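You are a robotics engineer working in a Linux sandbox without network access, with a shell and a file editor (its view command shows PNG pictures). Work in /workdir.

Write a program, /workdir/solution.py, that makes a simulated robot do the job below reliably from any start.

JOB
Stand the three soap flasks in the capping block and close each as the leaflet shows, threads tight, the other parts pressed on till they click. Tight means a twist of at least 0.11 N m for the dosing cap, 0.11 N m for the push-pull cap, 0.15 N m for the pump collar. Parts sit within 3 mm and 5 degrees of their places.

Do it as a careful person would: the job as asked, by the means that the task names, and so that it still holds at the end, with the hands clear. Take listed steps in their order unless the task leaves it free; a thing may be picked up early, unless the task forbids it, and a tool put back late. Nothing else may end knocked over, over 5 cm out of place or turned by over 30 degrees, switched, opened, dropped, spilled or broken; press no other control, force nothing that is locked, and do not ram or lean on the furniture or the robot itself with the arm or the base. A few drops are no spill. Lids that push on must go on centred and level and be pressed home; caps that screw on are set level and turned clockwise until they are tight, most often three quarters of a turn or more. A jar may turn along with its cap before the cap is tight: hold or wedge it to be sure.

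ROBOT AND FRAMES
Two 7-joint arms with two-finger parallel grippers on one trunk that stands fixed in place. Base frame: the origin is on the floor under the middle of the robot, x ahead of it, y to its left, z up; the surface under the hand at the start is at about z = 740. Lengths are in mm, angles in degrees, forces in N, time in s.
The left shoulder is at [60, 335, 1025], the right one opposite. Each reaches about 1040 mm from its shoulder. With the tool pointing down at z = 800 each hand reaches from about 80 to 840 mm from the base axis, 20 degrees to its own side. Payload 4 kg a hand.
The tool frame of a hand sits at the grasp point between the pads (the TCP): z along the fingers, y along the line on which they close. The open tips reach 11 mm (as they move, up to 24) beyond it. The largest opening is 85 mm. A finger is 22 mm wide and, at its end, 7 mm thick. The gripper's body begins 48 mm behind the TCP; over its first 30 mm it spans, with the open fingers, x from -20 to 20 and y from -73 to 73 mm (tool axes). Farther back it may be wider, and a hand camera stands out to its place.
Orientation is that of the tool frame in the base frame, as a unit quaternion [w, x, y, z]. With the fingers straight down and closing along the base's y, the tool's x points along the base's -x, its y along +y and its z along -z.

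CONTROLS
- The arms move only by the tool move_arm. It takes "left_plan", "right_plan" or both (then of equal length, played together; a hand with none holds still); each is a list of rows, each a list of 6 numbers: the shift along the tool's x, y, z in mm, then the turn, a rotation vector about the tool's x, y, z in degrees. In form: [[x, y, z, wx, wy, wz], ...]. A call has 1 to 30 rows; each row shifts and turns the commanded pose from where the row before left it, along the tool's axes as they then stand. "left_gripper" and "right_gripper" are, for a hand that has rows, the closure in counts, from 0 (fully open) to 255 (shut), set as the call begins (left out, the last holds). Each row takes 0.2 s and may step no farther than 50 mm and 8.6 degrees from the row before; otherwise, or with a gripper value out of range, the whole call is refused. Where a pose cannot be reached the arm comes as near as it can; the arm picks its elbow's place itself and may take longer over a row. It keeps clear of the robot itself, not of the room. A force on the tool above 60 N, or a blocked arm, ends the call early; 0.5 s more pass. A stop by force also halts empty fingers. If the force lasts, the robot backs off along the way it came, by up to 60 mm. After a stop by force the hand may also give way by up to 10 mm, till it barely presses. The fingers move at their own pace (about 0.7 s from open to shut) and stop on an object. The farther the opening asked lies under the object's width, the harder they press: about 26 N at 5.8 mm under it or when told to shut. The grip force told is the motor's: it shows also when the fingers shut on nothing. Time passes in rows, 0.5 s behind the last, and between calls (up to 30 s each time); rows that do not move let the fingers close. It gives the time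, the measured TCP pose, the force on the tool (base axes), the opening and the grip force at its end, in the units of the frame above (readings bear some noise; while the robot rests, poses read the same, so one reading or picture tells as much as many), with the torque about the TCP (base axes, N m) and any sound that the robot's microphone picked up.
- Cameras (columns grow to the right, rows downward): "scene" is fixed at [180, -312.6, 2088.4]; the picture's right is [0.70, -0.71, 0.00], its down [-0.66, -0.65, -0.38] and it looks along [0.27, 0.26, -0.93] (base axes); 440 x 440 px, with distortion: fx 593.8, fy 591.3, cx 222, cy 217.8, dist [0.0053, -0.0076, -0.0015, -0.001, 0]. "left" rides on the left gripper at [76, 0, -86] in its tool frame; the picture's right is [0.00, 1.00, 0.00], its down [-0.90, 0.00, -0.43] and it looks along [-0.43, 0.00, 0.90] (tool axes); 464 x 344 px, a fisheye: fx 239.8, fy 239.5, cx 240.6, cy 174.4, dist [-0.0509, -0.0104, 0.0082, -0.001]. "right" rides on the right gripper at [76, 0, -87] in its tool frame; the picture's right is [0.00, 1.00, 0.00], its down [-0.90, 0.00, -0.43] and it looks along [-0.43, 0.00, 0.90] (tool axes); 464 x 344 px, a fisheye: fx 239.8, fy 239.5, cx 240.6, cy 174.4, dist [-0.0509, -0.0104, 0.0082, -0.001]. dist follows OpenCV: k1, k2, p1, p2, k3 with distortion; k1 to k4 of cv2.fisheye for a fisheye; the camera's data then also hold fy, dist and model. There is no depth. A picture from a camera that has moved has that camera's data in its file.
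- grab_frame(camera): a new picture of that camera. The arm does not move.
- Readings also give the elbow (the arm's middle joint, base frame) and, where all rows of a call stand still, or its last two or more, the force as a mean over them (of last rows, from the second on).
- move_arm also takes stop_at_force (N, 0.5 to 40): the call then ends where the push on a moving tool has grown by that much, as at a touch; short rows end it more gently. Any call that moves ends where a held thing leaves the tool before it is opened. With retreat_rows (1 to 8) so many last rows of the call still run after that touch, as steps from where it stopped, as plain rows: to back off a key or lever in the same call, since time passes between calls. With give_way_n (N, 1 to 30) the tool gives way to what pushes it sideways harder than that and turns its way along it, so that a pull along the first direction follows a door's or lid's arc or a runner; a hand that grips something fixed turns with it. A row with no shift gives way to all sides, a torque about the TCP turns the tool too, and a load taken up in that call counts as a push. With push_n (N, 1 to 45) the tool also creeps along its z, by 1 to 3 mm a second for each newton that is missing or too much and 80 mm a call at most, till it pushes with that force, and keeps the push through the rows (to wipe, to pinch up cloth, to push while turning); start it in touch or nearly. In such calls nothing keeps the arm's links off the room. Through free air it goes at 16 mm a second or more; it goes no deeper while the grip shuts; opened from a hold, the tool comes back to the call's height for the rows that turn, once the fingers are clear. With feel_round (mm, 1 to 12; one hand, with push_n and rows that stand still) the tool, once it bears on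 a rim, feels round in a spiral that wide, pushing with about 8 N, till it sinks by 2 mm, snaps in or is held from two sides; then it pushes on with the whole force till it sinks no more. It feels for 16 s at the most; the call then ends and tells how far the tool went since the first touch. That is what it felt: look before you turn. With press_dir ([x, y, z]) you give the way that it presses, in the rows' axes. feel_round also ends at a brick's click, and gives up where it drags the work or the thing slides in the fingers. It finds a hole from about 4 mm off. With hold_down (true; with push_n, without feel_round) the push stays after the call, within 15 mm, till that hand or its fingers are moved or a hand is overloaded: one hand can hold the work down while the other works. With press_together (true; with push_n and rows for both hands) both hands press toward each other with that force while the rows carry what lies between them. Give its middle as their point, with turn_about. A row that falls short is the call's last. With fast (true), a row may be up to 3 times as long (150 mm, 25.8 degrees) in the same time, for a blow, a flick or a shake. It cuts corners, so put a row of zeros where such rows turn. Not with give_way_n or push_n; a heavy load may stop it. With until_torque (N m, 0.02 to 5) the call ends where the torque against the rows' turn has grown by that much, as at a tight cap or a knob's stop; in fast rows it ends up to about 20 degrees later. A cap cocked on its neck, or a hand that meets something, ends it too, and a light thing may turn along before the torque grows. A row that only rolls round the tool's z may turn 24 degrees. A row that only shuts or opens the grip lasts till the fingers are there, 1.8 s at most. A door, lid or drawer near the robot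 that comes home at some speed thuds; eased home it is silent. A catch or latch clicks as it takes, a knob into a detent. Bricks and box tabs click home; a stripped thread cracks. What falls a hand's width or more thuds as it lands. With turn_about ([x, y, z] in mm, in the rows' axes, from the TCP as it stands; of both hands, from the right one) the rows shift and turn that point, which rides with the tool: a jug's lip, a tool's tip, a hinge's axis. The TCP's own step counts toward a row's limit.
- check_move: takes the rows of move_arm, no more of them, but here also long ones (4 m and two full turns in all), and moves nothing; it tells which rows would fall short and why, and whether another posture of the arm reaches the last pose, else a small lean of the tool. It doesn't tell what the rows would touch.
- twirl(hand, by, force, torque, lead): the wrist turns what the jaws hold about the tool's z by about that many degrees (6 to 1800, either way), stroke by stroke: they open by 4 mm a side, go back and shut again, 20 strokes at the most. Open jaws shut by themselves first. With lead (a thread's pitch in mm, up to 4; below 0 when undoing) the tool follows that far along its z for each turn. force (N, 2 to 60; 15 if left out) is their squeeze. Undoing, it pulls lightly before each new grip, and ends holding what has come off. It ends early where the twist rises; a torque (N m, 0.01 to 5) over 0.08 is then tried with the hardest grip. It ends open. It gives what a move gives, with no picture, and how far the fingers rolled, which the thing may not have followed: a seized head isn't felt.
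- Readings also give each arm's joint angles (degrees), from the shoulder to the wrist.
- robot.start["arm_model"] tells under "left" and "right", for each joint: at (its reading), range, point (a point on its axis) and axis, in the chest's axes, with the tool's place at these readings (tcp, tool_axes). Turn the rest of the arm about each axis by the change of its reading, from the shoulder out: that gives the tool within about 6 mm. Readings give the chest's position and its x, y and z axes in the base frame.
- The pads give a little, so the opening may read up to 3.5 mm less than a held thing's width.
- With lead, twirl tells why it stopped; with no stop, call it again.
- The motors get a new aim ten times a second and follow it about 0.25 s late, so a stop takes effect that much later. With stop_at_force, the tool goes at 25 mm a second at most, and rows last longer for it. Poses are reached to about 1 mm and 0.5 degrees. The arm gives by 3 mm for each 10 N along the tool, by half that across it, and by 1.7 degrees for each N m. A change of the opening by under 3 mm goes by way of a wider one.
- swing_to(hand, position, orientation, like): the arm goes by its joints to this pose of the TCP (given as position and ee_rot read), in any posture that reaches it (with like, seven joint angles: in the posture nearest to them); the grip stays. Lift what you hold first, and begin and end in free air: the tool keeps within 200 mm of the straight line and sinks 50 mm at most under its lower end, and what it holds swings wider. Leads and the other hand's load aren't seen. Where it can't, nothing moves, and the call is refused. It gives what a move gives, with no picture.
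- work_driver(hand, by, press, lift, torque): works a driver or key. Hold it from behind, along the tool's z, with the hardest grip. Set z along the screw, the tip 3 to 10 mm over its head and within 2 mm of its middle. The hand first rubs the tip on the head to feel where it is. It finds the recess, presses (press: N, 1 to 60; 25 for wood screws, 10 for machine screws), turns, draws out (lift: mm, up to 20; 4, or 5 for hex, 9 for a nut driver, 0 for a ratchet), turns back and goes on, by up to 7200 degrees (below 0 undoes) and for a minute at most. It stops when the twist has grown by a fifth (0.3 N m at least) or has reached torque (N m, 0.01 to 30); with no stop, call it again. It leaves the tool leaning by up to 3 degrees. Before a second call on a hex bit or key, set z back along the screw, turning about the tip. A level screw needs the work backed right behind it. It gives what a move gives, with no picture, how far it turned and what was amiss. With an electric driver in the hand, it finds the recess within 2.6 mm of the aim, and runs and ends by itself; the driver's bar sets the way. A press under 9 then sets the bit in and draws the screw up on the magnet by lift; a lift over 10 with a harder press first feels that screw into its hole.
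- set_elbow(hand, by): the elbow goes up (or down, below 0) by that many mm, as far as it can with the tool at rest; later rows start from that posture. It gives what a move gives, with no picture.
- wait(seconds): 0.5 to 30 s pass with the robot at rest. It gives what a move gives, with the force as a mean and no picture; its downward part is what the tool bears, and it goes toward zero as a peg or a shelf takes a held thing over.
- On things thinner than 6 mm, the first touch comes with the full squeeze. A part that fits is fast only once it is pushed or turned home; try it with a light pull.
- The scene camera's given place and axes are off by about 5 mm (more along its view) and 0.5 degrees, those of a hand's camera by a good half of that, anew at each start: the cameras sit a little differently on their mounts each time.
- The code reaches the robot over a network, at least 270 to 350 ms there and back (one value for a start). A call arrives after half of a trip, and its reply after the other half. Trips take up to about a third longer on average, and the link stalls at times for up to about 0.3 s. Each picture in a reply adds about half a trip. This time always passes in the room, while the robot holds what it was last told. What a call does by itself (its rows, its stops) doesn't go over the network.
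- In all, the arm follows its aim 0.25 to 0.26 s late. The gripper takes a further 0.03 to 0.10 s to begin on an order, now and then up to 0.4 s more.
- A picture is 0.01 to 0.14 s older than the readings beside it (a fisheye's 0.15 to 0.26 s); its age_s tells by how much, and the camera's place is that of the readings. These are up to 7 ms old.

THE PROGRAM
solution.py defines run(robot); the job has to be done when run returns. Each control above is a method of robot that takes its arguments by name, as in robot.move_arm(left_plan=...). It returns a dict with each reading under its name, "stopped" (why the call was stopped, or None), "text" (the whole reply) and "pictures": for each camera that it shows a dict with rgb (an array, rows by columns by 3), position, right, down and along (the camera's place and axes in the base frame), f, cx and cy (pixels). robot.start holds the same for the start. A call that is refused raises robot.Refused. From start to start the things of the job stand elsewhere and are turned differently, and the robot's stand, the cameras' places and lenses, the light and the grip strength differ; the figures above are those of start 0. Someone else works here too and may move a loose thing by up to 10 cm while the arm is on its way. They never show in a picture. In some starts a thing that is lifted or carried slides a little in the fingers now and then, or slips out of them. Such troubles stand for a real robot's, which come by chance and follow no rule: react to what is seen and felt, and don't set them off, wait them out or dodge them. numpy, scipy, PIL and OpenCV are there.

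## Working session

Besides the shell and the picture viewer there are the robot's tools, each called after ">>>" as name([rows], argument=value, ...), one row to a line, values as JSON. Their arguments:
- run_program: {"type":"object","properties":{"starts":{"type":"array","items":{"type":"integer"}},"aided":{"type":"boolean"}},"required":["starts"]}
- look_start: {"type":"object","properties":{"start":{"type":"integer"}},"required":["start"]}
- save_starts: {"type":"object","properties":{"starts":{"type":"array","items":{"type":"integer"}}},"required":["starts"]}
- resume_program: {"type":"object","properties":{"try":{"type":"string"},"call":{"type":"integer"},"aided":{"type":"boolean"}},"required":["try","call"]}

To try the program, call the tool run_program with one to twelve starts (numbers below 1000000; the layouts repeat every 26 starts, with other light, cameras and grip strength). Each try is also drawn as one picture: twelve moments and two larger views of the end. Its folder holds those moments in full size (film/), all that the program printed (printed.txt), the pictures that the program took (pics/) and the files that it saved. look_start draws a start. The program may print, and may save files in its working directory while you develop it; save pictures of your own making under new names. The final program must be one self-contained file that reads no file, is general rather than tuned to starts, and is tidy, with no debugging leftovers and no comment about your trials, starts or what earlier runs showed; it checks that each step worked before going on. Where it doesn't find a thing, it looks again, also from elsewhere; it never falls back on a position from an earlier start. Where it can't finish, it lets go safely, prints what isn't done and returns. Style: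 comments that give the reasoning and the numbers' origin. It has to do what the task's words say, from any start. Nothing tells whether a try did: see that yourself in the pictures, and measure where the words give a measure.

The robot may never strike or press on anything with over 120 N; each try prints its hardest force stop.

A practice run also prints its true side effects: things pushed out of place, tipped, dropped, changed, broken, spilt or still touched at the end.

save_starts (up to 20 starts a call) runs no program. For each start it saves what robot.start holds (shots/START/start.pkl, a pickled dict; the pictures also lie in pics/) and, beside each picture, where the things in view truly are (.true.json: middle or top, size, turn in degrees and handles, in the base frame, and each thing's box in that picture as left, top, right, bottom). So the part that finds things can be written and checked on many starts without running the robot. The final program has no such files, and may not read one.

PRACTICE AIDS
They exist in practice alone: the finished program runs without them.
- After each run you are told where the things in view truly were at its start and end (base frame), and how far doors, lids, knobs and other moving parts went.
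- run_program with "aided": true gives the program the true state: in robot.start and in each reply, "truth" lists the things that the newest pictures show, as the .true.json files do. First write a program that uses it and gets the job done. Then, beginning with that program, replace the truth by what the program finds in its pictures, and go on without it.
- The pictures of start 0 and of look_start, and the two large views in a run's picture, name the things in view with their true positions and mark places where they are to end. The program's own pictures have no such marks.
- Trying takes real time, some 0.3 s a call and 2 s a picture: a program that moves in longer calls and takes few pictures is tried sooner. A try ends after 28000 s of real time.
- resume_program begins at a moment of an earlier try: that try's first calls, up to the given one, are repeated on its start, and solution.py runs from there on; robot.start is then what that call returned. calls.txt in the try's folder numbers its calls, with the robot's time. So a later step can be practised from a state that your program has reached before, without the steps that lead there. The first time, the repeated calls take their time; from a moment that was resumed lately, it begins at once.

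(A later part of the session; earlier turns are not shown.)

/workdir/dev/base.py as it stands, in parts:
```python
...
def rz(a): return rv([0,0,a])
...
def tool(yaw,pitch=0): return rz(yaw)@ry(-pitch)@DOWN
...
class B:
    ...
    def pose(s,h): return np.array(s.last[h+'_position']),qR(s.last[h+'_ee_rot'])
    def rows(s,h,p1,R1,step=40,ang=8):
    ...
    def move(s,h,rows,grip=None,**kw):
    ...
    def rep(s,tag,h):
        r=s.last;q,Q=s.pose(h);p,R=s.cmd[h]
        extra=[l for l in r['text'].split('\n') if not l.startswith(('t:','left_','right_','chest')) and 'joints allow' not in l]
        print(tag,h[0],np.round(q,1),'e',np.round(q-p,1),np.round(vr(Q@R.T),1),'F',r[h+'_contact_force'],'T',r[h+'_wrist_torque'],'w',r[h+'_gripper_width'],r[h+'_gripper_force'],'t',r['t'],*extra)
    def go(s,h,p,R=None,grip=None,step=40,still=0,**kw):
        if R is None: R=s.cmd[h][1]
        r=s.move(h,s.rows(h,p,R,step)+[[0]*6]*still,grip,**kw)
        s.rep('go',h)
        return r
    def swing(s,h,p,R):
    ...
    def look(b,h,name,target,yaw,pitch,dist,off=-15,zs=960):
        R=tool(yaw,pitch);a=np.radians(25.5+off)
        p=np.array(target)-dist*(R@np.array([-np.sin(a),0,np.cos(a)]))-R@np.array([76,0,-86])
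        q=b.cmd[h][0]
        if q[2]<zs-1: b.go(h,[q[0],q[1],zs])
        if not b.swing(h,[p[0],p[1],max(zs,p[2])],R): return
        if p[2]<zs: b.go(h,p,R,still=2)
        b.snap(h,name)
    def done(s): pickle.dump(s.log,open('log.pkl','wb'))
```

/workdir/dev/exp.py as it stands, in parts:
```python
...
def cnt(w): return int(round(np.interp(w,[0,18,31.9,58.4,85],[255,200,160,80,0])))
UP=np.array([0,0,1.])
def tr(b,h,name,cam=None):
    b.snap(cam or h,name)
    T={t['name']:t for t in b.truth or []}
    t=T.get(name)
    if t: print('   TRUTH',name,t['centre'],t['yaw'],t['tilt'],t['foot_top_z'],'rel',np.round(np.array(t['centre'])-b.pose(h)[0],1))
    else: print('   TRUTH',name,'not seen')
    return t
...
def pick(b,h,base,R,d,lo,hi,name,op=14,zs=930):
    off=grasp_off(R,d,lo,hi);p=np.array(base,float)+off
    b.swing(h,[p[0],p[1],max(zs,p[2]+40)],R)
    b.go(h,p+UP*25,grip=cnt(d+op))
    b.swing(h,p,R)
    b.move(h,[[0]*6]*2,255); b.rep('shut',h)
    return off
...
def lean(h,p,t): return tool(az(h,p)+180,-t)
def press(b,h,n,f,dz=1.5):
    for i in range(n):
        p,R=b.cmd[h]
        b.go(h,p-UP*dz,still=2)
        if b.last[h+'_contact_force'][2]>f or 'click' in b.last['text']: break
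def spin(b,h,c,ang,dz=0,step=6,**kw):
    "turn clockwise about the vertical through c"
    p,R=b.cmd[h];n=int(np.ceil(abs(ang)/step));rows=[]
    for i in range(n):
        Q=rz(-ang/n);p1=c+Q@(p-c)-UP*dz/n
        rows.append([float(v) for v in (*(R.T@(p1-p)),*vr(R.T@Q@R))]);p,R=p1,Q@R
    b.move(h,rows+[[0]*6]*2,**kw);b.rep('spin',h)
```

```bash
cd /workdir; cat > dev/pl.sh <<'E'
cat $(ls -d /workdir/runs/*|tail -1)/printed.txt | grep -v ^STOP | cut -c1-430 | sed 's/\] \[[^]]*\] F/] F/; s/; the commanded pose.*//'
E
sh dev/pl.sh | sed 's/ T \[[^]]*\]//' | head -64
```

```text
swing l [617.4 311.  959.8] e [ 0.4  0.  -0.2] F [-0.1, -0.4, -0.8] w 56.5 0.1 t 151.7
go l [616.  311.4 843.8] e [-1.   0.4 -2.3] F [1.0, -0.2, 1.2] w 58.7 0.1 t 153.1
swing l [616.8 310.7 820.2] e [-0.2 -0.3 -0.9] F [0.7, -0.2, 0.3] w 58.7 0.1 t 154.3
shut l [616.8 310.8 820.7] e [-0.2 -0.2 -0.4] F [0.8, -0.1, -0.7] w 34.1 25.6 t 155.9
go l [618.2 309.6 949.1] e [ 1.2 -1.4 -2. ] F [0.6, -0.2, -2.9] w 34.1 25.8 t 157.5
go l [609.7 183.8 951. ] e [-0.3 -1.2 -0.1] F [0.9, -0.2, -1.9] w 34.1 25.8 t 160.5
swing l [610.  185.  870.6] e [ 0.   0.  -0.5] F [0.5, -0.1, -0.9] w 34.1 25.3 t 162.3
go l [610.  185.2 856.5] e [0. 0. 0.] F [0.4, 0.4, -0.9] w 34.1 26.1 t 164.6 stopped in row 8 (left hand): the force on the tool changed by as much as was asked
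go l [607.9 184.1 988.1] e [-2.1 -1.1  1.6] F [0.2, 0.3, -0.1] w 56.8 0.1 t 167.8
swing l [ 419.8  400.2 1049.9] e [-0.2  0.2 -0.1] F [0.8, -0.6, -0.1] w 56.8 0.0 t 170.4
   posture differs [24. 10. 42. 97. -7. 75. 49.] [-3. -0. -3.  0.  1. -0. -1.]
   TRUTH laundry soap flask [609.0, 211.0, 803.0] -90.0 69 [757.0, 849.0] rel [ 189.2 -189.2 -246.9]
swing r [701.7  78.9 959.9] e [-0.3  0.5 -0.1] F [-1.3, 0.1, 0.3] w 85.1 0.0 t 173.8
go r [702.5  76.6 803.6] e [ 0.5 -1.8  0.7] F [0.5, 0.8, -0.3] w 29.8 0.0 t 175.5
swing r [702.2  78.3 777.7] e [ 0.2 -0.1 -0.2] F [0.1, 0.2, -0.1] w 29.8 0.0 t 176.7
shut r [702.2  78.1 777.8] e [ 0.2 -0.3 -0.1] F [0.1, -0.3, 1.6] w 16.1 25.7 t 178.3
   TRUTH pouring insert [708.0, 84.0, 754.0] -89.0 1 [740.0, 767.0] rel [  5.8   5.9 -23.8]
go r [700.7  77.8 949.1] e [-1.3 -0.6  1.2] F [-0.1, -0.1, -2.0] w 16.1 25.9 t 180.6
swing r [603.5 179.1 920.7] e [-0.5 -0.3 -0.2] F [0.1, -0.8, 0.3] w 16.1 25.9 t 182.3
swing r [604.  179.4 908.7] e [-0.   0.  -0.2] F [0.2, -0.1, -0.5] w 16.1 25.6 t 183.4
   TRUTH pouring insert [610.0, 185.0, 885.0] -89.0 1 [871.0, 899.0] rel [  6.    5.6 -23.7]
go r [604.3 179.3 906.8] e [ 0.3 -0.1 -0.6] F [1.3, -0.3, 0.1] w 16.1 26.2 t 185.3
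go r [604.5 179.4 905.1] e [ 0.5  0.  -0.8] F [0.4, 0.1, 0.3] w 16.1 26.0 t 186.7
go r [604.5 179.5 902.9] e [ 0.5  0.1 -1.5] F [0.0, 0.3, -0.2] w 16.1 25.9 t 188.1
go r [603.8 178.9 902.4] e [-0.2 -0.5 -0.5] F [-0.2, -0.2, 0.4] w 16.1 25.3 t 189.5
go r [603.8 178.9 901.1] e [-0.2 -0.5 -0.3] F [-0.1, 0.0, 0.3] w 16.1 26.1 t 190.9
go r [603.9 178.9 899.3] e [-0.1 -0.5 -0.6] F [0.1, 0.3, -0.2] w 16.1 25.5 t 192.3
go r [603.9 180.5 897.4] e [-0.1  1.1 -1. ] F [-0.4, -0.4, -0.9] w 16.1 25.6 t 193.7
go r [603.1 179.6 897. ] e [-0.9  0.2  0.1] F [-0.2, -0.2, 0.6] w 16.1 25.7 t 195.1
go r [604.  179.2 895.4] e [-0.  -0.2 -0. ] F [0.6, 0.7, -0.4] w 16.1 25.4 t 196.5
go r [603.9 180.6 894. ] e [-0.1  1.2  0.1] F [-0.5, 0.1, 0.1] w 16.1 25.7 t 197.9
go r [604.2 180.7 892. ] e [ 0.2  1.3 -0.4] F [0.4, -0.4, -0.1] w 16.1 25.9 t 199.3
go r [604.3 180.7 890.4] e [ 0.3  1.3 -0.5] F [0.0, -0.4, -0.5] w 16.1 26.0 t 200.8
go r [604.4 180.8 889.1] e [ 0.4  1.4 -0.3] F [0.2, 0.6, -0.3] w 16.1 25.6 t 202.2
go r [604.4 180.3 887.2] e [ 0.4  0.9 -0.7] F [0.1, -0.2, 0.8] w 16.1 25.6 t 203.6
go r [604.4 180.5 885.3] e [ 0.4  1.1 -1.1] F [-0.5, 0.1, -0.4] w 16.1 25.6 t 205.0
go r [604.9 180.5 883.4] e [ 0.9  1.1 -1.5] F [0.3, -0.6, -0.1] w 16.1 25.6 t 206.4
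   TRUTH pouring insert [611.0, 186.0, 859.0] -89.0 0 [846.0, 873.0] rel [  6.1   5.5 -24.4]
go r [604.6 180.1 934.3] e [ 0.6  0.7 -0.6] F [-0.2, 0.0, -0.8] w 29.8 0.2 t 209.4
   TRUTH pouring insert [741.0, 255.0, 751.0] 180.0 108 [731.0, 771.0] rel [ 136.4   74.9 -183.3]
swing r [362.4 -44.2 960.6] e [-0.6 -0.2  0.6] F [-1.0, 0.5, 0.6] w 29.8 0.1 t 212.7
go r [366.6 -43.  787.6] e [ 3.6  1.  -2.8] F [-0.4, 0.5, 0.2] w 44.8 0.0 t 214.5
swing r [362.9 -43.9 765.4] e [-0.1  0.1  0. ] F [0.6, -0.7, 0.8] w 44.8 0.0 t 215.7
shut r [362.7 -43.9 765.3] e [-0.3  0.1 -0.1] F [0.5, -0.9, 0.0] w 30.2 25.7 t 217.1
   TRUTH push-pull cap [363.0, -44.0, 758.0] -80.0 0 [740.0, 776.0] rel [ 0.3 -0.1 -7.3]
go r [362.  -45.1 926. ] e [-1.  -1.1  0.6] F [-0.3, -0.4, -1.1] w 30.2 25.2 t 219.1
swing r [608.6 100.  913.2] e [-0.7  0.  -0.1] F [-0.5, -0.7, 0.0] w 30.2 25.8 t 223.8
swing r [608.8  99.9 896.8] e [-0.5 -0.1  0.4] F [0.1, 0.2, 0.5] w 30.2 26.0 t 225.0
   TRUTH push-pull cap [609.0, 100.0, 889.0] -80.0 0 [871.0, 907.0] rel [ 0.2  0.1 -7.8]
go r [608.7 100.  894.7] e [-0.6  0.  -0.6] F [0.0, 0.9, -0.4] w 30.2 26.2 t 226.9
go r [608.9  99.  894.5] e [-0.4 -1.   0.1] F [-0.4, -0.2, -0.3] w 30.2 25.6 t 228.2
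go r [608.6  99.  893. ] e [-0.7 -1.  -0.4] F [-0.8, 0.4, 0.1] w 30.2 25.4 t 229.6
go r [609.5  99.5 892.3] e [ 0.2 -0.5 -0.1] F [-0.1, 0.3, 0.5] w 30.2 25.9 t 231.0
go r [609.5  99.5 892.3] e [ 0.2 -0.5  0.9] F [0.8, -1.0, 0.7] w 30.2 26.1 t 232.4
go r [608.9 100.1 891.3] e [-0.4  0.1  0.9] F [-0.2, 0.0, -0.2] w 30.2 26.3 t 233.8
go r [608.9 100.4 890.1] e [-0.4  0.4  0.8] F [0.3, 0.5, 0.6] w 30.2 25.5 t 235.2
go r [608.2  99.7 889.7] e [-1.1 -0.3  1.4] F [0.6, 0.1, -0.3] w 30.2 26.4 t 236.6
go r [608.1  99.7 888.3] e [-1.2 -0.3  0.9] F [0.0, -0.3, 0.1] w 30.2 25.6 t 238.0
go r [608.7 100.2 886.5] e [-0.6  0.2  0.1] F [0.2, 1.0, 0.7] w 30.2 25.4 t 239.4
go r [608.8 100.4 885.7] e [-0.5  0.4  0.4] F [-0.4, -0.1, 0.7] w 30.2 25.5 t 240.8
go r [609.6  99.9 884.5] e [ 0.3 -0.1  0.1] F [-0.3, 0.6, -0.8] w 30.2 26.3 t 242.2
go r [609.5  99.9 884.4] e [ 0.2 -0.1  1. ] F [-0.9, 0.4, 2.2] w 30.2 25.6 t 243.6
go r [609.2  99.7 884.4] e [-0.1 -0.3  2. ] F [0.6, 0.5, 4.5] w 30.2 26.3 t 245.0
   TRUTH push-pull cap [609.0, 100.0, 877.0] -80.0 0 [859.0, 895.0] rel [-0.2  0.3 -7.4]
```

```bash
cd /workdir; cat dev/model.py dev/base.py dev/exp.py > solution.py; cat >> solution.py <<'E'
def run(robot):
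    b=B(robot)
    h='left'
    n='laundry soap flask';y=184
    off=pick(b,h,np.array([617,311,740.]),tool(172),34,58,83,n,op=24,zs=960)
    p=b.cmd[h][0]; b.go(h,p+UP*130)
    b.go(h,np.array([610,y,870])+off,tool(90))
    b.swing(h,np.array([610,y,780])+off,tool(90))
    tr(b,h,n)
    b.go(h,np.array([610,y,735])+off,step=3,stop_at_force=5)
    if b.pose(h)[0][2]>832: return
    b.move(h,[[0]*6]*2,cnt(56))
    b.go(h,b.cmd[h][0]+UP*130)
    t=tr(b,'left',n)
    neck=np.array(t['centre'])+UP*60
    for j,(y,p) in enumerate([(90,0),(180,0),(20,30)]): b.look(h,f'necks{j}',[610,100,860],y,p,170)
    b.swing('left',[420,400,1050],tool(150))
    h='right'
    # insert
    n='pouring insert'
    R=lean(h,neck,25)
    off=pick(b,h,[708,84,740],R,15.5,11.5,27,n,zs=960)
    tr(b,h,n)
    b.go(h,b.cmd[h][0]+UP*170)
    b.swing(h,neck+UP*15+off,R); b.swing(h,neck+UP*1+off,R)
    tr(b,h,n)
    press(b,h,16,40)
    tr(b,h,n)
    b.move(h,[[0]*6]*2,cnt(30)); b.go(h,b.cmd[h][0]+UP*50)
    t=tr(b,h,n)
    neck[:2]=t['centre'][:2]
    n='dosing cap'
    R=lean(h,[800,-216],25)
    off=pick(b,h,[800,-216,740],R,36,16,40,n,zs=960)
    tr(b,h,n)
    b.go(h,b.cmd[h][0]+UP*170)
    R0=lean(h,neck,25);off=(R0@R.T)@off
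    R=rz(40)@R0;off=rz(40)@off
    b.swing(h,neck+UP*35+off,R); b.swing(h,neck+UP*3+off,R)
    press(b,h,14,5,1.5)
    tr(b,h,n)
    p0=b.cmd[h][0]
    for i in range(12):
        spin(b,h,neck,80,dz=80/360*4,until_torque=0.15)
        st=b.last['stopped']
        tr(b,h,n)
        if st: break
        b.move(h,[[0]*6]*2,cnt(48))
        p0=p0-UP*80/360*4
        b.swing(h,p0,R)
        b.move(h,[[0]*6]*2,255); b.rep('shut',h)
    for i in range(12):
        spin(b,h,neck,3,step=1)
    tr(b,h,n)
    b.move(h,[[0]*6]*2,cnt(48)); b.go(h,b.cmd[h][0]+UP*50)
    b.done()
E
```

```text
(no output)
```

>>> resume_program(try="009_start0", call=86, aided=true)

```text
start 0: the program ran to its end; ended at 455 s after 150 calls; force stops 0; side effects: none; picture: runs/011_start0/film.png
truly, at the start (base frame, mm): laundry soap flask middle [619.0, 311.0, 800.0], turned -8.0 degrees; dish soap flask middle [510.0, 414.0, 800.0], turned -93.0 degrees; hand soap flask middle [706.0, 233.0, 800.0], turned -177.0 degrees; pump body middle [701.0, -259.0, 811.0], turned -90.0 degrees; pouring insert middle [708.0, 84.0, 753.0], turned -89.0 degrees; dosing cap middle [800.0, -216.0, 760.0], turned 60.0 degrees; push-pull cap middle [363.0, -44.0, 758.0], turned -80.0 degrees; push-pull nozzle middle [457.0, 15.0, 749.0], turned -148.0 degrees; dust cover middle [471.0, 100.0, 754.0], turned -159.0 degrees; pump collar middle [591.0, -338.0, 749.0], turned 144.0 degrees; pump head middle [559.0, -267.0, 762.0], turned -105.0 degrees; closure board middle [633.0, -197.0, 789.0], turned -90.0 degrees
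truly, at the end (base frame, mm): laundry soap flask middle [623.0, 322.0, 800.0], turned -8.0 degrees; dish soap flask middle [609.0, 100.0, 808.0], turned -90.0 degrees; hand soap flask middle [611.0, 16.0, 808.0], turned 90.0 degrees; pump body middle [701.0, -259.0, 811.0], turned -90.0 degrees; pouring insert middle [725.0, 62.0, 751.0], turned -145.0 degrees; dosing cap middle [689.0, 69.0, 757.0], turned 59.0 degrees; push-pull cap middle [363.0, -44.0, 758.0], turned -80.0 degrees; dust cover middle [471.0, 100.0, 754.0], turned -159.0 degrees; pump collar middle [591.0, -338.0, 749.0], turned 144.0 degrees; pump head middle [559.0, -267.0, 762.0], turned -105.0 degrees; closure leaflet middle [870.0, 46.0, 873.0], turned -92.0 degrees; closure board middle [633.0, -197.0, 789.0], turned -90.0 degrees
 [-0.02, 0.02, 0.03] w 0.1 20.9 t 407.7
   TRUTH dosing cap [689.0, 69.0, 757.0] 59.0 89 [734.0, 780.0] rel [ -27.8    4.6 -115.9]
swing r [721.2  56.8 873.1] e [ 0.1 -0.8 -0.5] [ 0.2  0.2 -0.1] F [0.0, 0.4, -0.2] T [-0.02, -0.03, -0.02] w 47.9 0.1 t 415.4
shut r [720.6  57.5 873.8] e [-0.5 -0.1  0.2] [ 0.   0.1 -0.1] F [0.5, -0.4, -0.3] T [0.01, -0.02, 0.0] w 0.0 21.2 t 417.0
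spin r [717.4  63.  872.7] e [ 0.1 -0.9 -0. ] [0.3 0.1 0.1] F [0.4, -0.5, 0.3] T [0.02, -0.01, 0.02] w 0.0 20.9 t 421.0
   TRUTH dosing cap [689.0, 69.0, 757.0] 59.0 89 [734.0, 780.0] rel [ -28.4    6.  -115.7]
swing r [720.6  57.4 872.8] e [-0.5 -0.2  0.1] [-0.2 -0.  -0. ] F [0.2, 0.4, 0.1] T [0.01, -0.02, -0.02] w 47.8 0.0 t 428.8
shut r [720.7  57.5 873.1] e [-0.4 -0.1  0.4] [-0.2 -0.  -0. ] F [0.7, 0.0, -0.3] T [0.0, 0.01, 0.0] w 0.3 20.8 t 430.4
spin r [720.9  57.9 872.5] e [ 0.1  0.2 -0.2] [-0.1  0.1 -0. ] F [0.1, -0.3, 0.5] T [0.01, -0.03, 0.01] w 0.3 20.9 t 432.2
spin r [720.8  58.8 873.1] e [0.3 1.  0.4] [-0.   0.1  0.2] F [-1.3, 0.1, 0.5] T [0.0, 0.02, 0.04] w 0.3 21.4 t 434.0
spin r [720.4  58.3 872.4] e [ 0.1  0.4 -0.3] [0.1 0.1 0. ] F [-0.1, -0.8, 0.4] T [-0.03, 0.02, 0.0] w 0.3 20.8 t 435.8
spin r [720.4  57.9 872.8] e [ 0.4 -0.2  0.1] [-0.   0.2  0.2] F [0.3, 0.3, 0.3] T [-0.01, -0.03, 0.01] w 0.3 21.1 t 437.6
spin r [719.2  58.6 873.1] e [-0.6  0.4  0.4] [-0.  0.  0.] F [-0.6, -0.9, -0.5] T [0.02, 0.0, 0.0] w 0.3 21.4 t 439.4
spin r [719.   58.6 873.2] e [-0.5  0.2  0.5] [0.1 0.  0. ] F [0.8, -0.5, -0.1] T [-0.01, 0.02, 0.01] w 0.3 21.3 t 441.2
spin r [718.9  58.7 872.6] e [-0.4  0.1 -0.1] [ 0.1  0.1 -0.1] F [0.0, -0.6, -0.6] T [0.0, 0.04, -0.03] w 0.3 21.0 t 443.0
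spin r [718.7  58.6 872.8] e [-0.3 -0.2  0.1] [0.1 0.3 0.2] F [-0.9, 0.3, -0.4] T [-0.03, -0.02, 0.04] w 0.3 20.9 t 444.8
spin r [719.2  59.2 872.8] e [0.4 0.2 0.1] [-0.2 -0.1  0.2] F [-0.2, 0.6, -0.1] T [-0.01, 0.0, 0.01] w 0.3 20.7 t 446.6
spin r [719.2  58.2 871.8] e [ 0.6 -1.  -0.9] [-0.1  0.1 -0. ] F [0.0, -0.4, -0.4] T [-0.01, 0.04, 0.0] w 0.3 20.6 t 448.4
spin r [717.8  59.2 873.3] e [-0.6 -0.3  0.6] [-0.   0.1  0. ] F [0.4, 0.7, -0.2] T [0.01, 0.01, -0.02] w 0.3 20.9 t 450.2
spin r [717.9  59.  872.8] e [-0.4 -0.7  0.1] [0.  0.1 0. ] F [0.2, 0.5, -0.3] T [-0.02, -0.02, -0.04] w 0.3 20.8 t 452.0
   TRUTH dosing cap [689.0, 69.0, 757.0] 59.0 89 [734.0, 780.0] rel [ -28.9   10.  -115.8]
go r [717.5  58.6 922.3] e [-0.8 -1.1 -0.4] [0.  0.1 0. ] F [-0.2, -0.4, 0.5] T [0.0, 0.01, 0.01] w 47.7 0.1 t 455.2
```

```bash
cd /workdir; sh dev/pl.sh | sed -n '6,200p' | grep -v -e '^go l' -e '^swing l' | sed 's/ t [0-9.]*//' | head -n -12
```

```text
   TRUTH laundry soap flask [623.0, 322.0, 800.0] -8.0 0 [740.0, 860.0] rel [ 13.1 138.6 -60.8]
   TRUTH laundry soap flask [623.0, 322.0, 800.0] -8.0 0 [740.0, 860.0] rel [  15.2  137.9 -148.2]
   posture differs [ 46.  32.  17.  89.  21.  44. 114.] [-3. -0. -4. -0.  3.  0. -2.]
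swing r [703.2  78.2 959.8] e [ 0.6  0.4 -0.2] F [0.1, 0.1, 0.1] T [0.01, -0.01, -0.04] w 85.1 0.0
go r [703.8  77.3 804.3] e [ 1.2 -0.5  1.4] F [0.5, -0.1, 1.2] T [-0.08, 0.04, -0.03] w 29.5 0.0
swing r [702.3  77.7 777.8] e [-0.3 -0.1 -0.1] F [-0.3, -0.1, 0.2] T [-0.01, -0.02, 0.0] w 29.5 0.0
shut r [703.3  78.1 778.3] e [0.7 0.3 0.4] F [0.4, 0.4, 1.2] T [0.0, 0.02, -0.01] w 15.5 25.8
   TRUTH pouring insert [708.0, 84.0, 754.0] -89.0 1 [740.0, 767.0] rel [  4.7   5.9 -24.3]
go r [704.4  80.1 946.3] e [ 1.8  2.3 -1.6] F [0.4, 1.0, 0.3] T [-0.01, -0.01, 0.03] w 15.5 26.2
no ik [617.63816579 315.7905579  912.90018777]
no ik [617.63816579 315.7905579  898.90018777]
   TRUTH pouring insert [709.0, 86.0, 922.0] -89.0 0 [908.0, 935.0] rel [  4.6   5.9 -24.3]
go r [704.5  80.4 945.2] e [ 1.9  2.6 -1.2] F [-1.3, -0.1, 0.6] T [0.02, -0.01, 0.05] w 15.5 25.7
go r [703.   79.2 945. ] e [0.4 1.4 0.1] F [-0.1, -0.7, 0.2] T [0.01, -0.01, 0.02] w 15.5 26.0
go r [703.   78.9 942.3] e [ 0.4  1.1 -1.1] F [0.5, -0.2, -0.9] T [0.0, -0.03, -0.03] w 15.5 25.6
go r [702.9  79.1 941.5] e [ 0.3  1.3 -0.4] F [0.2, 0.1, -0.2] T [0.01, 0.01, 0.01] w 15.5 25.6
go r [703.3  79.  940.3] e [ 0.7  1.2 -0.1] F [-0.5, 0.9, -0.2] T [-0.02, 0.01, -0.04] w 15.5 26.0
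go r [703.1  79.1 938.4] e [ 0.5  1.3 -0.5] F [-0.7, 0.2, 0.6] T [-0.03, -0.03, -0.01] w 15.5 25.1
go r [703.2  79.1 937. ] e [ 0.6  1.3 -0.4] F [0.0, 0.1, -0.2] T [-0.02, -0.02, 0.01] w 15.5 25.9
go r [703.2  79.1 935.1] e [ 0.6  1.3 -0.8] F [-0.5, -0.5, 0.1] T [0.0, 0.01, -0.01] w 15.5 26.3
go r [702.9  79.2 934.3] e [ 0.3  1.4 -0.1] F [0.0, 0.4, -0.1] T [0.0, 0.02, 0.02] w 15.5 25.6
go r [703.8  78.3 931.9] e [ 1.2  0.5 -1. ] F [1.0, -0.3, -0.6] T [-0.03, -0.02, 0.01] w 15.5 25.8
go r [703.8  78.2 930.1] e [ 1.2  0.4 -1.3] F [-0.4, 0.1, -0.2] T [0.01, 0.01, 0.01] w 15.5 26.0
go r [703.7  78.3 929. ] e [ 1.1  0.5 -0.9] F [-0.4, 1.2, -0.4] T [0.0, 0.01, 0.01] w 15.5 26.0
go r [703.1  79.1 927. ] e [ 0.5  1.3 -1.4] F [-0.4, -0.1, 0.4] T [0.02, 0.03, 0.0] w 15.5 25.1
go r [703.8  78.3 925. ] e [ 1.2  0.5 -1.9] F [0.3, 0.4, -1.4] T [-0.05, 0.0, -0.02] w 15.5 25.9
go r [703.   79.1 924.1] e [ 0.4  1.3 -1.3] F [-0.7, 0.2, 0.2] T [0.03, 0.0, -0.01] w 15.5 26.4
go r [702.6  78.7 922.4] e [-0.   0.9 -1.5] F [0.7, -0.2, -0.3] T [0.06, 0.0, 0.0] w 15.5 26.2
   TRUTH pouring insert [708.0, 84.0, 897.0] -90.0 0 [884.0, 911.0] rel [  5.4   5.3 -25.4]
go r [703.1  77.8 974. ] e [0.5 0.  0.1] F [-0.1, -0.1, -0.1] T [0.03, 0.03, -0.02] w 29.4 0.2
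   TRUTH pouring insert [723.0, 63.0, 751.0] -145.0 108 [730.0, 773.0] rel [  19.9  -14.8 -223. ]
swing r [ 794.3 -217.2  959.3] e [-0.  -0.3 -0.7] F [0.2, 0.6, -0.2] T [0.0, 0.01, -0.03] w 29.4 0.1
go r [ 796.7 -215.2  806.7] e [2.4 1.7 0.3] F [0.7, -0.1, 0.6] T [-0.03, -0.01, -0.02] w 50.9 0.0
swing r [ 794.4 -216.6  781.1] e [ 0.1  0.3 -0.3] F [-0.2, -0.3, 0.0] T [-0.03, -0.02, -0.01] w 50.9 0.1
shut r [ 794.  -216.8  781.8] e [-0.3  0.1  0.4] F [0.0, -0.2, -0.7] T [0.02, 0.01, -0.03] w 35.5 25.4
   TRUTH dosing cap [800.0, -216.0, 760.0] 60.0 0 [740.0, 780.0] rel [  6.    0.8 -21.8]
go r [ 793.4 -217.2  951.1] e [-0.9 -0.3 -0.3] F [0.7, 0.1, -1.5] T [0.0, -0.01, 0.0] w 35.5 26.2
swing r [721.1  57.3 936.4] e [ 0.  -0.3 -0. ] F [0.8, 0.3, -0.8] T [0.0, -0.01, 0.01] w 35.5 25.8
swing r [721.1  57.9 905. ] e [0.  0.3 0.6] F [0.1, 0.4, -1.0] T [-0.03, 0.04, -0.01] w 35.5 26.4
go r [721.   57.2 904.5] e [-0.1 -0.4  1.6] F [-0.6, 0.3, 0.4] T [0.0, 0.02, 0.04] w 35.5 25.8
go r [720.1  57.4 902.2] e [-1.  -0.2  0.8] F [-0.2, -0.2, -0.2] T [-0.02, 0.04, 0.0] w 35.5 26.2
go r [719.8  57.2 900.4] e [-1.3 -0.4  0.5] F [-0.6, -0.8, 0.5] T [0.03, 0.02, 0.01] w 35.5 26.6
go r [720.5  57.9 898.8] e [-0.6  0.3  0.4] F [0.0, 0.3, -0.6] T [0.01, 0.01, 0.02] w 35.5 25.3
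go r [720.7  57.9 896.6] e [-0.4  0.3 -0.3] F [-0.4, -0.5, 0.2] T [0.01, 0.0, -0.02] w 35.5 25.9
go r [721.4  57.2 895.5] e [ 0.3 -0.4  0.1] F [0.6, 0.5, 0.5] T [0.04, 0.02, -0.01] w 35.5 25.8
go r [720.8  57.9 893.4] e [-0.3  0.3 -0.5] F [0.6, -0.1, 0.4] T [0.01, 0.0, 0.01] w 35.5 26.6
go r [721.4  57.1 891.6] e [ 0.3 -0.5 -0.8] F [-0.3, -0.4, 0.3] T [-0.01, -0.05, 0.0] w 35.5 25.6
go r [721.4  57.1 890.4] e [ 0.3 -0.5 -0.5] F [0.1, -0.3, -0.8] T [0.02, -0.03, -0.01] w 35.5 25.9
go r [721.5  57.3 888.4] e [ 0.4 -0.3 -1. ] F [0.1, -0.8, -0.1] T [0.02, 0.0, 0.01] w 35.5 26.2
go r [722.2  58.  887.5] e [ 1.1  0.4 -0.4] F [0.9, 0.5, -0.2] T [-0.06, 0.03, -0.04] w 35.5 25.7
go r [722.1  57.9 885.7] e [ 1.   0.3 -0.7] F [0.6, 0.9, 0.0] T [-0.03, -0.01, -0.04] w 35.5 26.1
go r [721.5  58.5 884.8] e [ 0.4  0.9 -0.1] F [0.4, 0.1, -0.2] T [0.02, 0.01, 0.01] w 35.5 26.6
go r [720.7  57.7 884.2] e [-0.4  0.1  0.8] F [0.1, 0.3, 0.2] T [0.0, -0.02, 0.0] w 35.5 25.5
   TRUTH dosing cap [723.0, 64.0, 862.0] 122.0 0 [842.0, 882.0] rel [  2.3   6.3 -22.2]
spin r [717.6  63.5 882.1] e [ 0.3 -0.4 -0.4] F [-0.1, 0.6, 0.5] T [0.01, 0.03, 0.02] w 35.5 25.9
   TRUTH dosing cap [724.0, 63.0, 860.0] 42.0 0 [840.0, 880.0] rel [  6.4  -0.5 -22.1]
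swing r [720.9  57.3 882.6] e [-0.2 -0.3  0.1] F [0.2, 0.1, -0.3] T [0.02, 0.01, 0.01] w 48.5 0.1
shut r [720.9  57.4 882.4] e [-0.2 -0.2 -0.1] F [0.4, -0.5, -0.4] T [0.03, 0.01, -0.01] w 0.1 19.1
spin r [716.6  64.4 881.6] e [-0.7  0.5 -0. ] F [0.4, 0.2, -0.9] T [-0.03, 0.02, -0.02] w 0.1 19.6
   TRUTH dosing cap [689.0, 69.0, 757.0] 59.0 89 [734.0, 780.0] rel [ -27.6    4.6 -124.6]
swing r [721.   57.8 881.3] e [-0.1  0.2 -0.3] F [-0.5, -0.2, -0.1] T [-0.01, 0.0, 0.0] w 48.2 0.1
shut r [721.1  57.8 881.4] e [ 0.   0.2 -0.2] F [0.5, 0.5, 0.4] T [0.0, 0.05, 0.01] w 0.0 21.4
spin r [717.4  64.  879.8] e [ 0.1  0.1 -0.9] F [-1.1, 0.3, 0.4] T [-0.01, -0.03, -0.01] w 0.0 21.2
   TRUTH dosing cap [689.0, 69.0, 757.0] 59.0 89 [734.0, 780.0] rel [ -28.4    5.  -122.8]
swing r [721.1  57.  880.6] e [ 0.  -0.6 -0.1] F [-1.1, -1.1, -0.2] T [0.04, 0.01, 0.02] w 48.3 0.1
shut r [721.1  57.  880.9] e [ 0.  -0.6  0.2] F [0.0, -0.1, 0.7] T [0.03, 0.04, 0.03] w 0.1 18.9
spin r [718.1  64.9 879. ] e [ 0.8  1.  -0.8] F [-0.5, -0.7, 0.8] T [0.01, -0.03, 0.01] w 0.1 18.7
   TRUTH dosing cap [689.0, 69.0, 757.0] 59.0 89 [734.0, 780.0] rel [ -29.1    4.1 -122. ]
swing r [720.8  57.6 879.3] e [-0.3  0.  -0.5] F [-0.1, 0.4, 0.4] T [-0.02, 0.0, 0.03] w 47.9 0.1
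shut r [720.8  57.6 880.1] e [-0.3  0.   0.3] F [0.4, 0.0, 0.2] T [-0.02, 0.0, -0.01] w 0.3 21.2
spin r [717.5  64.1 878.5] e [ 0.2  0.2 -0.5] F [0.1, -0.2, -0.3] T [0.0, 0.02, 0.01] w 0.3 21.3
   TRUTH dosing cap [689.0, 69.0, 757.0] 59.0 89 [734.0, 780.0] rel [ -28.5    4.9 -121.5]
swing r [721.5  57.3 878.9] e [ 0.4 -0.3 -0.1] F [0.0, 0.1, -0.4] T [0.01, -0.02, -0.03] w 47.5 0.0
shut r [721.3  57.5 879.3] e [ 0.2 -0.1  0.3] F [-0.1, 0.5, 0.6] T [0.01, -0.04, 0.01] w 0.0 21.4
spin r [716.9  63.5 878. ] e [-0.4 -0.4 -0.1] F [0.4, -0.4, -1.3] T [-0.01, 0.0, 0.02] w 0.0 21.0
   TRUTH dosing cap [689.0, 69.0, 757.0] 59.0 89 [734.0, 780.0] rel [ -27.9    5.5 -121. ]
swing r [721.2  57.4 878.5] e [ 0.1 -0.2  0.4] F [-0.7, -0.9, 0.1] T [0.02, -0.03, 0.0] w 48.0 0.0
shut r [721.2  57.3 878.1] e [ 0.1 -0.3  0. ] F [0.4, -0.5, -0.2] T [0.02, -0.01, -0.01] w 0.0 19.8
spin r [716.9  64.3 877. ] e [-0.4  0.4 -0.2] F [-0.4, -0.3, -1.2] T [-0.01, -0.01, 0.01] w 0.0 19.9
   TRUTH dosing cap [689.0, 69.0, 757.0] 59.0 89 [734.0, 780.0] rel [ -27.9    4.7 -120. ]
swing r [721.4  57.4 877.4] e [ 0.3 -0.2  0.2] F [-0.1, -0.1, 0.2] T [0.0, 0.0, -0.02] w 47.6 0.0
shut r [721.3  57.4 877.2] e [ 0.2 -0.2  0. ] F [-0.2, 0.2, 0.0] T [0.03, 0.0, 0.04] w 0.2 19.8
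spin r [717.3  63.5 876.5] e [-0.  -0.4  0.2] F [0.5, 0.2, 0.2] T [0.01, 0.02, 0.01] w 0.2 19.7
   TRUTH dosing cap [689.0, 69.0, 757.0] 59.0 89 [734.0, 780.0] rel [ -28.3    5.5 -119.5]
swing r [721.   56.8 876.5] e [-0.1 -0.8  0.2] F [0.3, -0.3, -0.9] T [0.02, -0.03, -0.02] w 47.8 0.0
shut r [721.   56.8 876.4] e [-0.1 -0.8  0.1] F [-0.7, -0.3, -0.1] T [0.0, 0.01, -0.02] w 0.0 20.5
spin r [717.2  63.8 874.3] e [-0.1 -0.1 -1.1] F [0.0, 1.0, -0.1] T [0.0, -0.01, 0.01] w 0.0 21.3
   TRUTH dosing cap [689.0, 69.0, 757.0] 59.0 89 [734.0, 780.0] rel [ -28.2    5.2 -117.3]
swing r [721.5  57.  875.2] e [ 0.4 -0.6 -0.2] F [-0.1, 0.9, 0.4] T [0.02, 0.01, 0.04] w 48.1 0.0
shut r [721.4  57.2 875.1] e [ 0.3 -0.4 -0.3] F [-0.4, -0.3, 0.1] T [-0.02, -0.01, -0.03] w 0.0 20.8
spin r [717.3  63.7 873.6] e [-0.  -0.2 -0.9] F [-0.2, -0.3, 0.2] T [0.0, 0.0, -0.02] w 0.0 20.8
   TRUTH dosing cap [689.0, 69.0, 757.0] 59.0 89 [734.0, 780.0] rel [ -28.3    5.3 -116.6]
swing r [721.4  57.7 874.2] e [ 0.3  0.1 -0.3] F [0.0, 0.2, -0.6] T [-0.01, 0.01, -0.03] w 48.0 0.0
shut r [721.4  57.6 874.8] e [0.3 0.  0.3] F [0.0, -0.7, 0.2] T [0.01, -0.02, -0.01] w 0.1 21.1
spin r [716.8  64.4 872.9] e [-0.5  0.5 -0.7] F [-0.5, 0.2, 0.2] T [-0.02, 0.02, 0.03] w 0.1 20.9
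   TRUTH dosing cap [689.0, 69.0, 757.0] 59.0 89 [734.0, 780.0] rel [ -27.8    4.6 -115.9]
swing r [721.2  56.8 873.1] e [ 0.1 -0.8 -0.5] F [0.0, 0.4, -0.2] T [-0.02, -0.03, -0.02] w 47.9 0.1
shut r [720.6  57.5 873.8] e [-0.5 -0.1  0.2] F [0.5, -0.4, -0.3] T [0.01, -0.02, 0.0] w 0.0 21.2
spin r [717.4  63.  872.7] e [ 0.1 -0.9 -0. ] F [0.4, -0.5, 0.3] T [0.02, -0.01, 0.02] w 0.0 20.9
   TRUTH dosing cap [689.0, 69.0, 757.0] 59.0 89 [734.0, 780.0] rel [ -28.4    6.  -115.7]
swing r [720.6  57.4 872.8] e [-0.5 -0.2  0.1] F [0.2, 0.4, 0.1] T [0.01, -0.02, -0.02] w 47.8 0.0
shut r [720.7  57.5 873.1] e [-0.4 -0.1  0.4] F [0.7, 0.0, -0.3] T [0.0, 0.01, 0.0] w 0.3 20.8
spin r [720.9  57.9 872.5] e [ 0.1  0.2 -0.2] F [0.1, -0.3, 0.5] T [0.01, -0.03, 0.01] w 0.3 20.9
spin r [720.8  58.8 873.1] e [0.3 1.  0.4] F [-1.3, 0.1, 0.5] T [0.0, 0.02, 0.04] w 0.3 21.4
```

```bash
cd /workdir; sh dev/pl.sh | sed 's/ T \[[^]]*\]//' | head -9; head -12 runs/010_start0/calls.txt | tr '\n' ';'; grep -n . runs/010_start0/calls.txt | sed -n 84,100p | tr '\n' ';'
```

```text
swing l [617.2 311.  960. ] e [0.2 0.  0. ] F [0.0, -0.5, -0.5] w 56.5 0.1 t 151.5
go l [615.9 310.8 844. ] e [-1.1 -0.2 -2.1] F [1.1, 0.1, -0.4] w 58.6 0.1 t 152.9
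swing l [616.9 311.  820.5] e [-0.1  0.  -0.6] F [0.6, -0.2, 0.2] w 58.6 0.1 t 154.0
shut l [616.8 310.8 821.6] e [-0.2 -0.2  0.5] F [0.4, -0.3, 1.8] w 34.1 25.5 t 155.6
go l [619.  309.6 950.3] e [0. 0. 0.] F [0.1, -0.7, 0.0] w 0.0 21.3 t 157.7 stopped in row 4 (left hand): the held thing left the tool
go l [609.1 183.3 950.4] e [-0.9 -0.7 -0.7] F [0.2, 0.9, 0.1] w 0.0 20.6 t 160.7
swing l [609.9 183.4 860.8] e [-0.1 -0.6 -0.3] F [-0.6, 1.8, 0.6] w 0.0 21.3 t 162.6
   TRUTH laundry soap flask [623.0, 322.0, 800.0] -8.0 0 [740.0, 860.0] rel [ 13.1 138.6 -60.8]
go l [609.8 184.7 816.4] e [-0.2  0.7  0.3] F [0.3, -0.8, -0.1] w 0.0 20.6 t 166.8
1 6.5 s swing_to;2 15.8 s swing_to;3 17.1 s move_arm;4 18.2 s swing_to;5 19.8 s move_arm;6 20.1 s grab_frame;7 21.8 s move_arm;8 22.0 s grab_frame;9 25.3 s move_arm;10 27.1 s swing_to;11 27.3 s grab_frame;12 29.8 s move_arm;84:84 144.1 s move_arm;85:85 144.3 s grab_frame;86:86 148.7 s swing_to;87:87 151.7 s swing_to;88:88 153.1 s move_arm;89:89 154.3 s swing_to;90:90 155.9 s move_arm;91:91 157.5 s move_arm;92:92 160.5 s move_arm;93:93 162.3 s swing_to;94:94 164.6 s move_arm;95:95 166.2 s move_arm;96:96 167.8 s move_arm;97:97 170.4 s swing_to;98:98 170.7 s grab_frame;99:99 173.8 s swing_to;100:100 175.5 s move_arm;
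```

```bash
cd /workdir; cat >> dev/exp.py <<'E'
def fetch(b,h,n,Rf,d,lo,hi,hh,op=14,lift=170,base=None):
    for k in range(4):
        t=None if (base is not None and k==0) else tr(b,h,n)
        if t is not None:
            if t['tilt']>5: raise SystemExit('fell')
            base=np.array(t['centre'])-UP*hh/2
            if n=='pump head': base=base-rz(t['yaw'])@np.array([0,-9.5,0])
        R=Rf(t)
        off=pick(b,h,base,R,d,lo,hi,n,op=op,zs=960)
        b.go(h,b.cmd[h][0]+UP*lift,step=25)
        if b.last[h+'_gripper_width']>5: return R,off
    raise SystemExit('lost')
def pressq(b,h,n,f,dz=1.5):
    out=[]
    for i in range(n):
        p,R=b.cmd[h]
        r=b.move(h,b.rows(h,p-UP*dz,R)+[[0]*6]*2)
        snd=[l for l in r['text'].split('\n') if not l.startswith(('t:','left_','right_','chest')) and 'joints allow' not in l]
        out.append(f"{r[h+'_position'][2]}:{r[h+'_contact_force'][2]}"+(str(snd) if snd else ''))
        if r[h+'_contact_force'][2]>f: break
    print('press',*out); b.rep('  end',h)
def screw(b,h,n,neck,R,d,tq=0.15,ext=10):
    p0=b.cmd[h][0]
    for i in range(14):
        spin(b,h,neck,80,dz=80/360*4,until_torque=tq)
        st=b.last['stopped']
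        if st or i%3==0: tr(b,h,n)
        if st: break
        b.move(h,[[0]*6]*2,cnt(d+12))
        p0=p0-UP*80/360*4
        b.move(h,b.rows(h,p0,R)+[[0]*6]*2)
        b.move(h,[[0]*6]*2,255)
        if b.last[h+'_gripper_width']<5: raise SystemExit('lost')
    for i in range(ext):
        spin(b,h,neck,3,step=1)
        if b.last[h+'_wrist_torque'][2]>0.5: break
    tr(b,h,n)
E
cat dev/model.py dev/base.py dev/exp.py > solution.py; cat >> solution.py <<'E'
def run(robot):
  b=B(robot)
  try:
    h='left'
    n='laundry soap flask';y=184
    R,off=fetch(b,h,n,lambda t:tool(180+(t['yaw'] if t else -8)),34,58,83,120,24,130,base=np.array([617,311,740.]))
    b.go(h,np.array([610,y,870])+off,tool(90))
    b.swing(h,np.array([610,y,780])+off,tool(90))
    b.go(h,np.array([610,y,735])+off,step=3,stop_at_force=5)
    if b.pose(h)[0][2]>832 or b.last['left_gripper_width']<5: return
    b.move(h,[[0]*6]*2,cnt(56))
    b.go(h,b.cmd[h][0]+UP*130)
    t=tr(b,'left',n)
    neck=np.array(t['centre'])+UP*60
    for j,(y,p) in enumerate([(90,0),(180,0),(20,30)]): b.look(h,f'necks{j}',[610,100,860],y,p,170)
    b.swing('left',[420,400,1050],tool(150))
    h='right'
    n='pouring insert'
    R,off=fetch(b,h,n,lambda t:lean(h,neck,25),15.5,11.5,27,27,base=np.array([708,84,740.]))
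    b.swing(h,neck+UP*15+off,R); b.swing(h,neck+UP*1+off,R)
    tr(b,h,n)
    pressq(b,h,18,40)
    tr(b,h,n)
    b.move(h,[[0]*6]*2,cnt(30)); b.go(h,b.cmd[h][0]+UP*50)
    t=tr(b,h,n)
    if t['centre'][2]<860: return
    n='dosing cap'
    R,off=fetch(b,h,n,lambda t:lean(h,[800,-216],25),36,16,40,40,base=np.array([800,-216,740.]))
    R0=lean(h,neck,25);off=(R0@R.T)@off
    R=rz(40)@R0;off=rz(40)@off
    b.swing(h,neck+UP*35+off,R); b.swing(h,neck+UP*1+off,R)
    pressq(b,h,14,4,1.5)
    tr(b,h,n)
    screw(b,h,n,neck,R,36)
    b.move(h,[[0]*6]*2,cnt(48)); b.go(h,b.cmd[h][0]+UP*50)
  except SystemExit as e: print(e)
  finally: b.done()
E
```

```text
(no output)
```

>>> resume_program(try="009_start0", call=86, aided=true)

```text
start 0: the program ran to its end; ended at 164 s after 8 calls; force stops 0; side effects: cl laundry is still touched; picture: runs/012_start0/film.png
truly, at the start (base frame, mm): laundry soap flask middle [619.0, 311.0, 800.0], turned -8.0 degrees; dish soap flask middle [510.0, 414.0, 800.0], turned -93.0 degrees; hand soap flask middle [706.0, 233.0, 800.0], turned -177.0 degrees; pump body middle [701.0, -259.0, 811.0], turned -90.0 degrees; pouring insert middle [708.0, 84.0, 753.0], turned -89.0 degrees; dosing cap middle [800.0, -216.0, 760.0], turned 60.0 degrees; push-pull cap middle [363.0, -44.0, 758.0], turned -80.0 degrees; push-pull nozzle middle [457.0, 15.0, 749.0], turned -148.0 degrees; dust cover middle [471.0, 100.0, 754.0], turned -159.0 degrees; pump collar middle [591.0, -338.0, 749.0], turned 144.0 degrees; pump head middle [559.0, -267.0, 762.0], turned -105.0 degrees; closure board middle [633.0, -197.0, 789.0], turned -90.0 degrees
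truly, at the end (base frame, mm): laundry soap flask middle [611.0, 177.0, 836.0], turned -90.0 degrees; dish soap flask middle [609.0, 100.0, 808.0], turned -90.0 degrees; hand soap flask middle [611.0, 16.0, 808.0], turned 90.0 degrees; pump body middle [701.0, -259.0, 811.0], turned -90.0 degrees; pouring insert middle [708.0, 84.0, 753.0], turned -89.0 degrees; dosing cap middle [800.0, -216.0, 760.0], turned 60.0 degrees; push-pull cap middle [363.0, -44.0, 758.0], turned -80.0 degrees; push-pull nozzle middle [457.0, 15.0, 749.0], turned -148.0 degrees; dust cover middle [471.0, 100.0, 754.0], turned -159.0 degrees; pump collar middle [591.0, -338.0, 749.0], turned 144.0 degrees; pump head middle [559.0, -267.0, 762.0], turned -105.0 degrees; closure leaflet middle [870.0, 46.0, 873.0], turned -92.0 degrees; closure board middle [633.0, -197.0, 789.0], turned -90.0 degrees
swing l [617.2 311.  960. ] e [0.2 0.  0. ] [-0.1  0.  -0.1] F [0.0, -0.5, -0.5] T [0.0, -0.02, 0.02] w 56.5 0.1 t 151.5
go l [615.9 310.8 844. ] e [-1.1 -0.2 -2.1] [-0.  -0.1  0.1] F [1.1, 0.1, -0.4] T [0.05, 0.0, 0.01] w 58.6 0.1 t 152.9
swing l [616.9 311.  820.5] e [-0.1  0.  -0.6] [-0.  -0.1 -0. ] F [0.6, -0.2, 0.2] T [-0.01, -0.01, -0.02] w 58.6 0.1 t 154.0
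shut l [616.8 310.8 821.6] e [-0.2 -0.2  0.5] [-0.  -0.2  0.1] F [0.4, -0.3, 1.8] T [0.02, 0.02, 0.01] w 34.1 25.5 t 155.6
go l [617.  311.1 951.4] e [0.  0.1 0.3] [-0.  -0.2  0.1] F [0.1, 0.1, -1.8] T [0.0, -0.02, 0.0] w 34.1 25.5 t 157.6
go l [609.3 182.6 950.6] e [-0.7 -1.4 -0.5] [0.2 0.1 0.3] F [0.6, -0.6, -2.4] T [0.01, 0.01, 0.04] w 34.1 25.7 t 160.8
swing l [609.4 183.6 861. ] e [-0.6 -0.4 -0.1] [-0.2  0.  -0.1] F [0.3, -0.4, -1.6] T [-0.02, -0.02, 0.07] w 34.1 26.0 t 162.6
STOP stopped in row 3 (left hand): the force on the tool changed by as much as was asked; the commanded pose now lies on the row's line, as far along as the tool got
go l [610.4 183.6 860.4] e [0. 0. 0.] [0. 0. 0.] F [0.7, 0.6, -1.0] T [-0.02, -0.03, 0.02] w 34.1 26.0 t 164.0 stopped in row 3 (left hand): the force on the tool changed by as much as was asked; the commanded pose now lies on the row's line, as far along as the tool got
```

```bash
cd /workdir; sh dev/pl.sh | grep -v -e '^go' -e '^swing' -e '^shut' | sed 's/ t [0-9.]*//' | head -n 26
```

```text
(no output)
```

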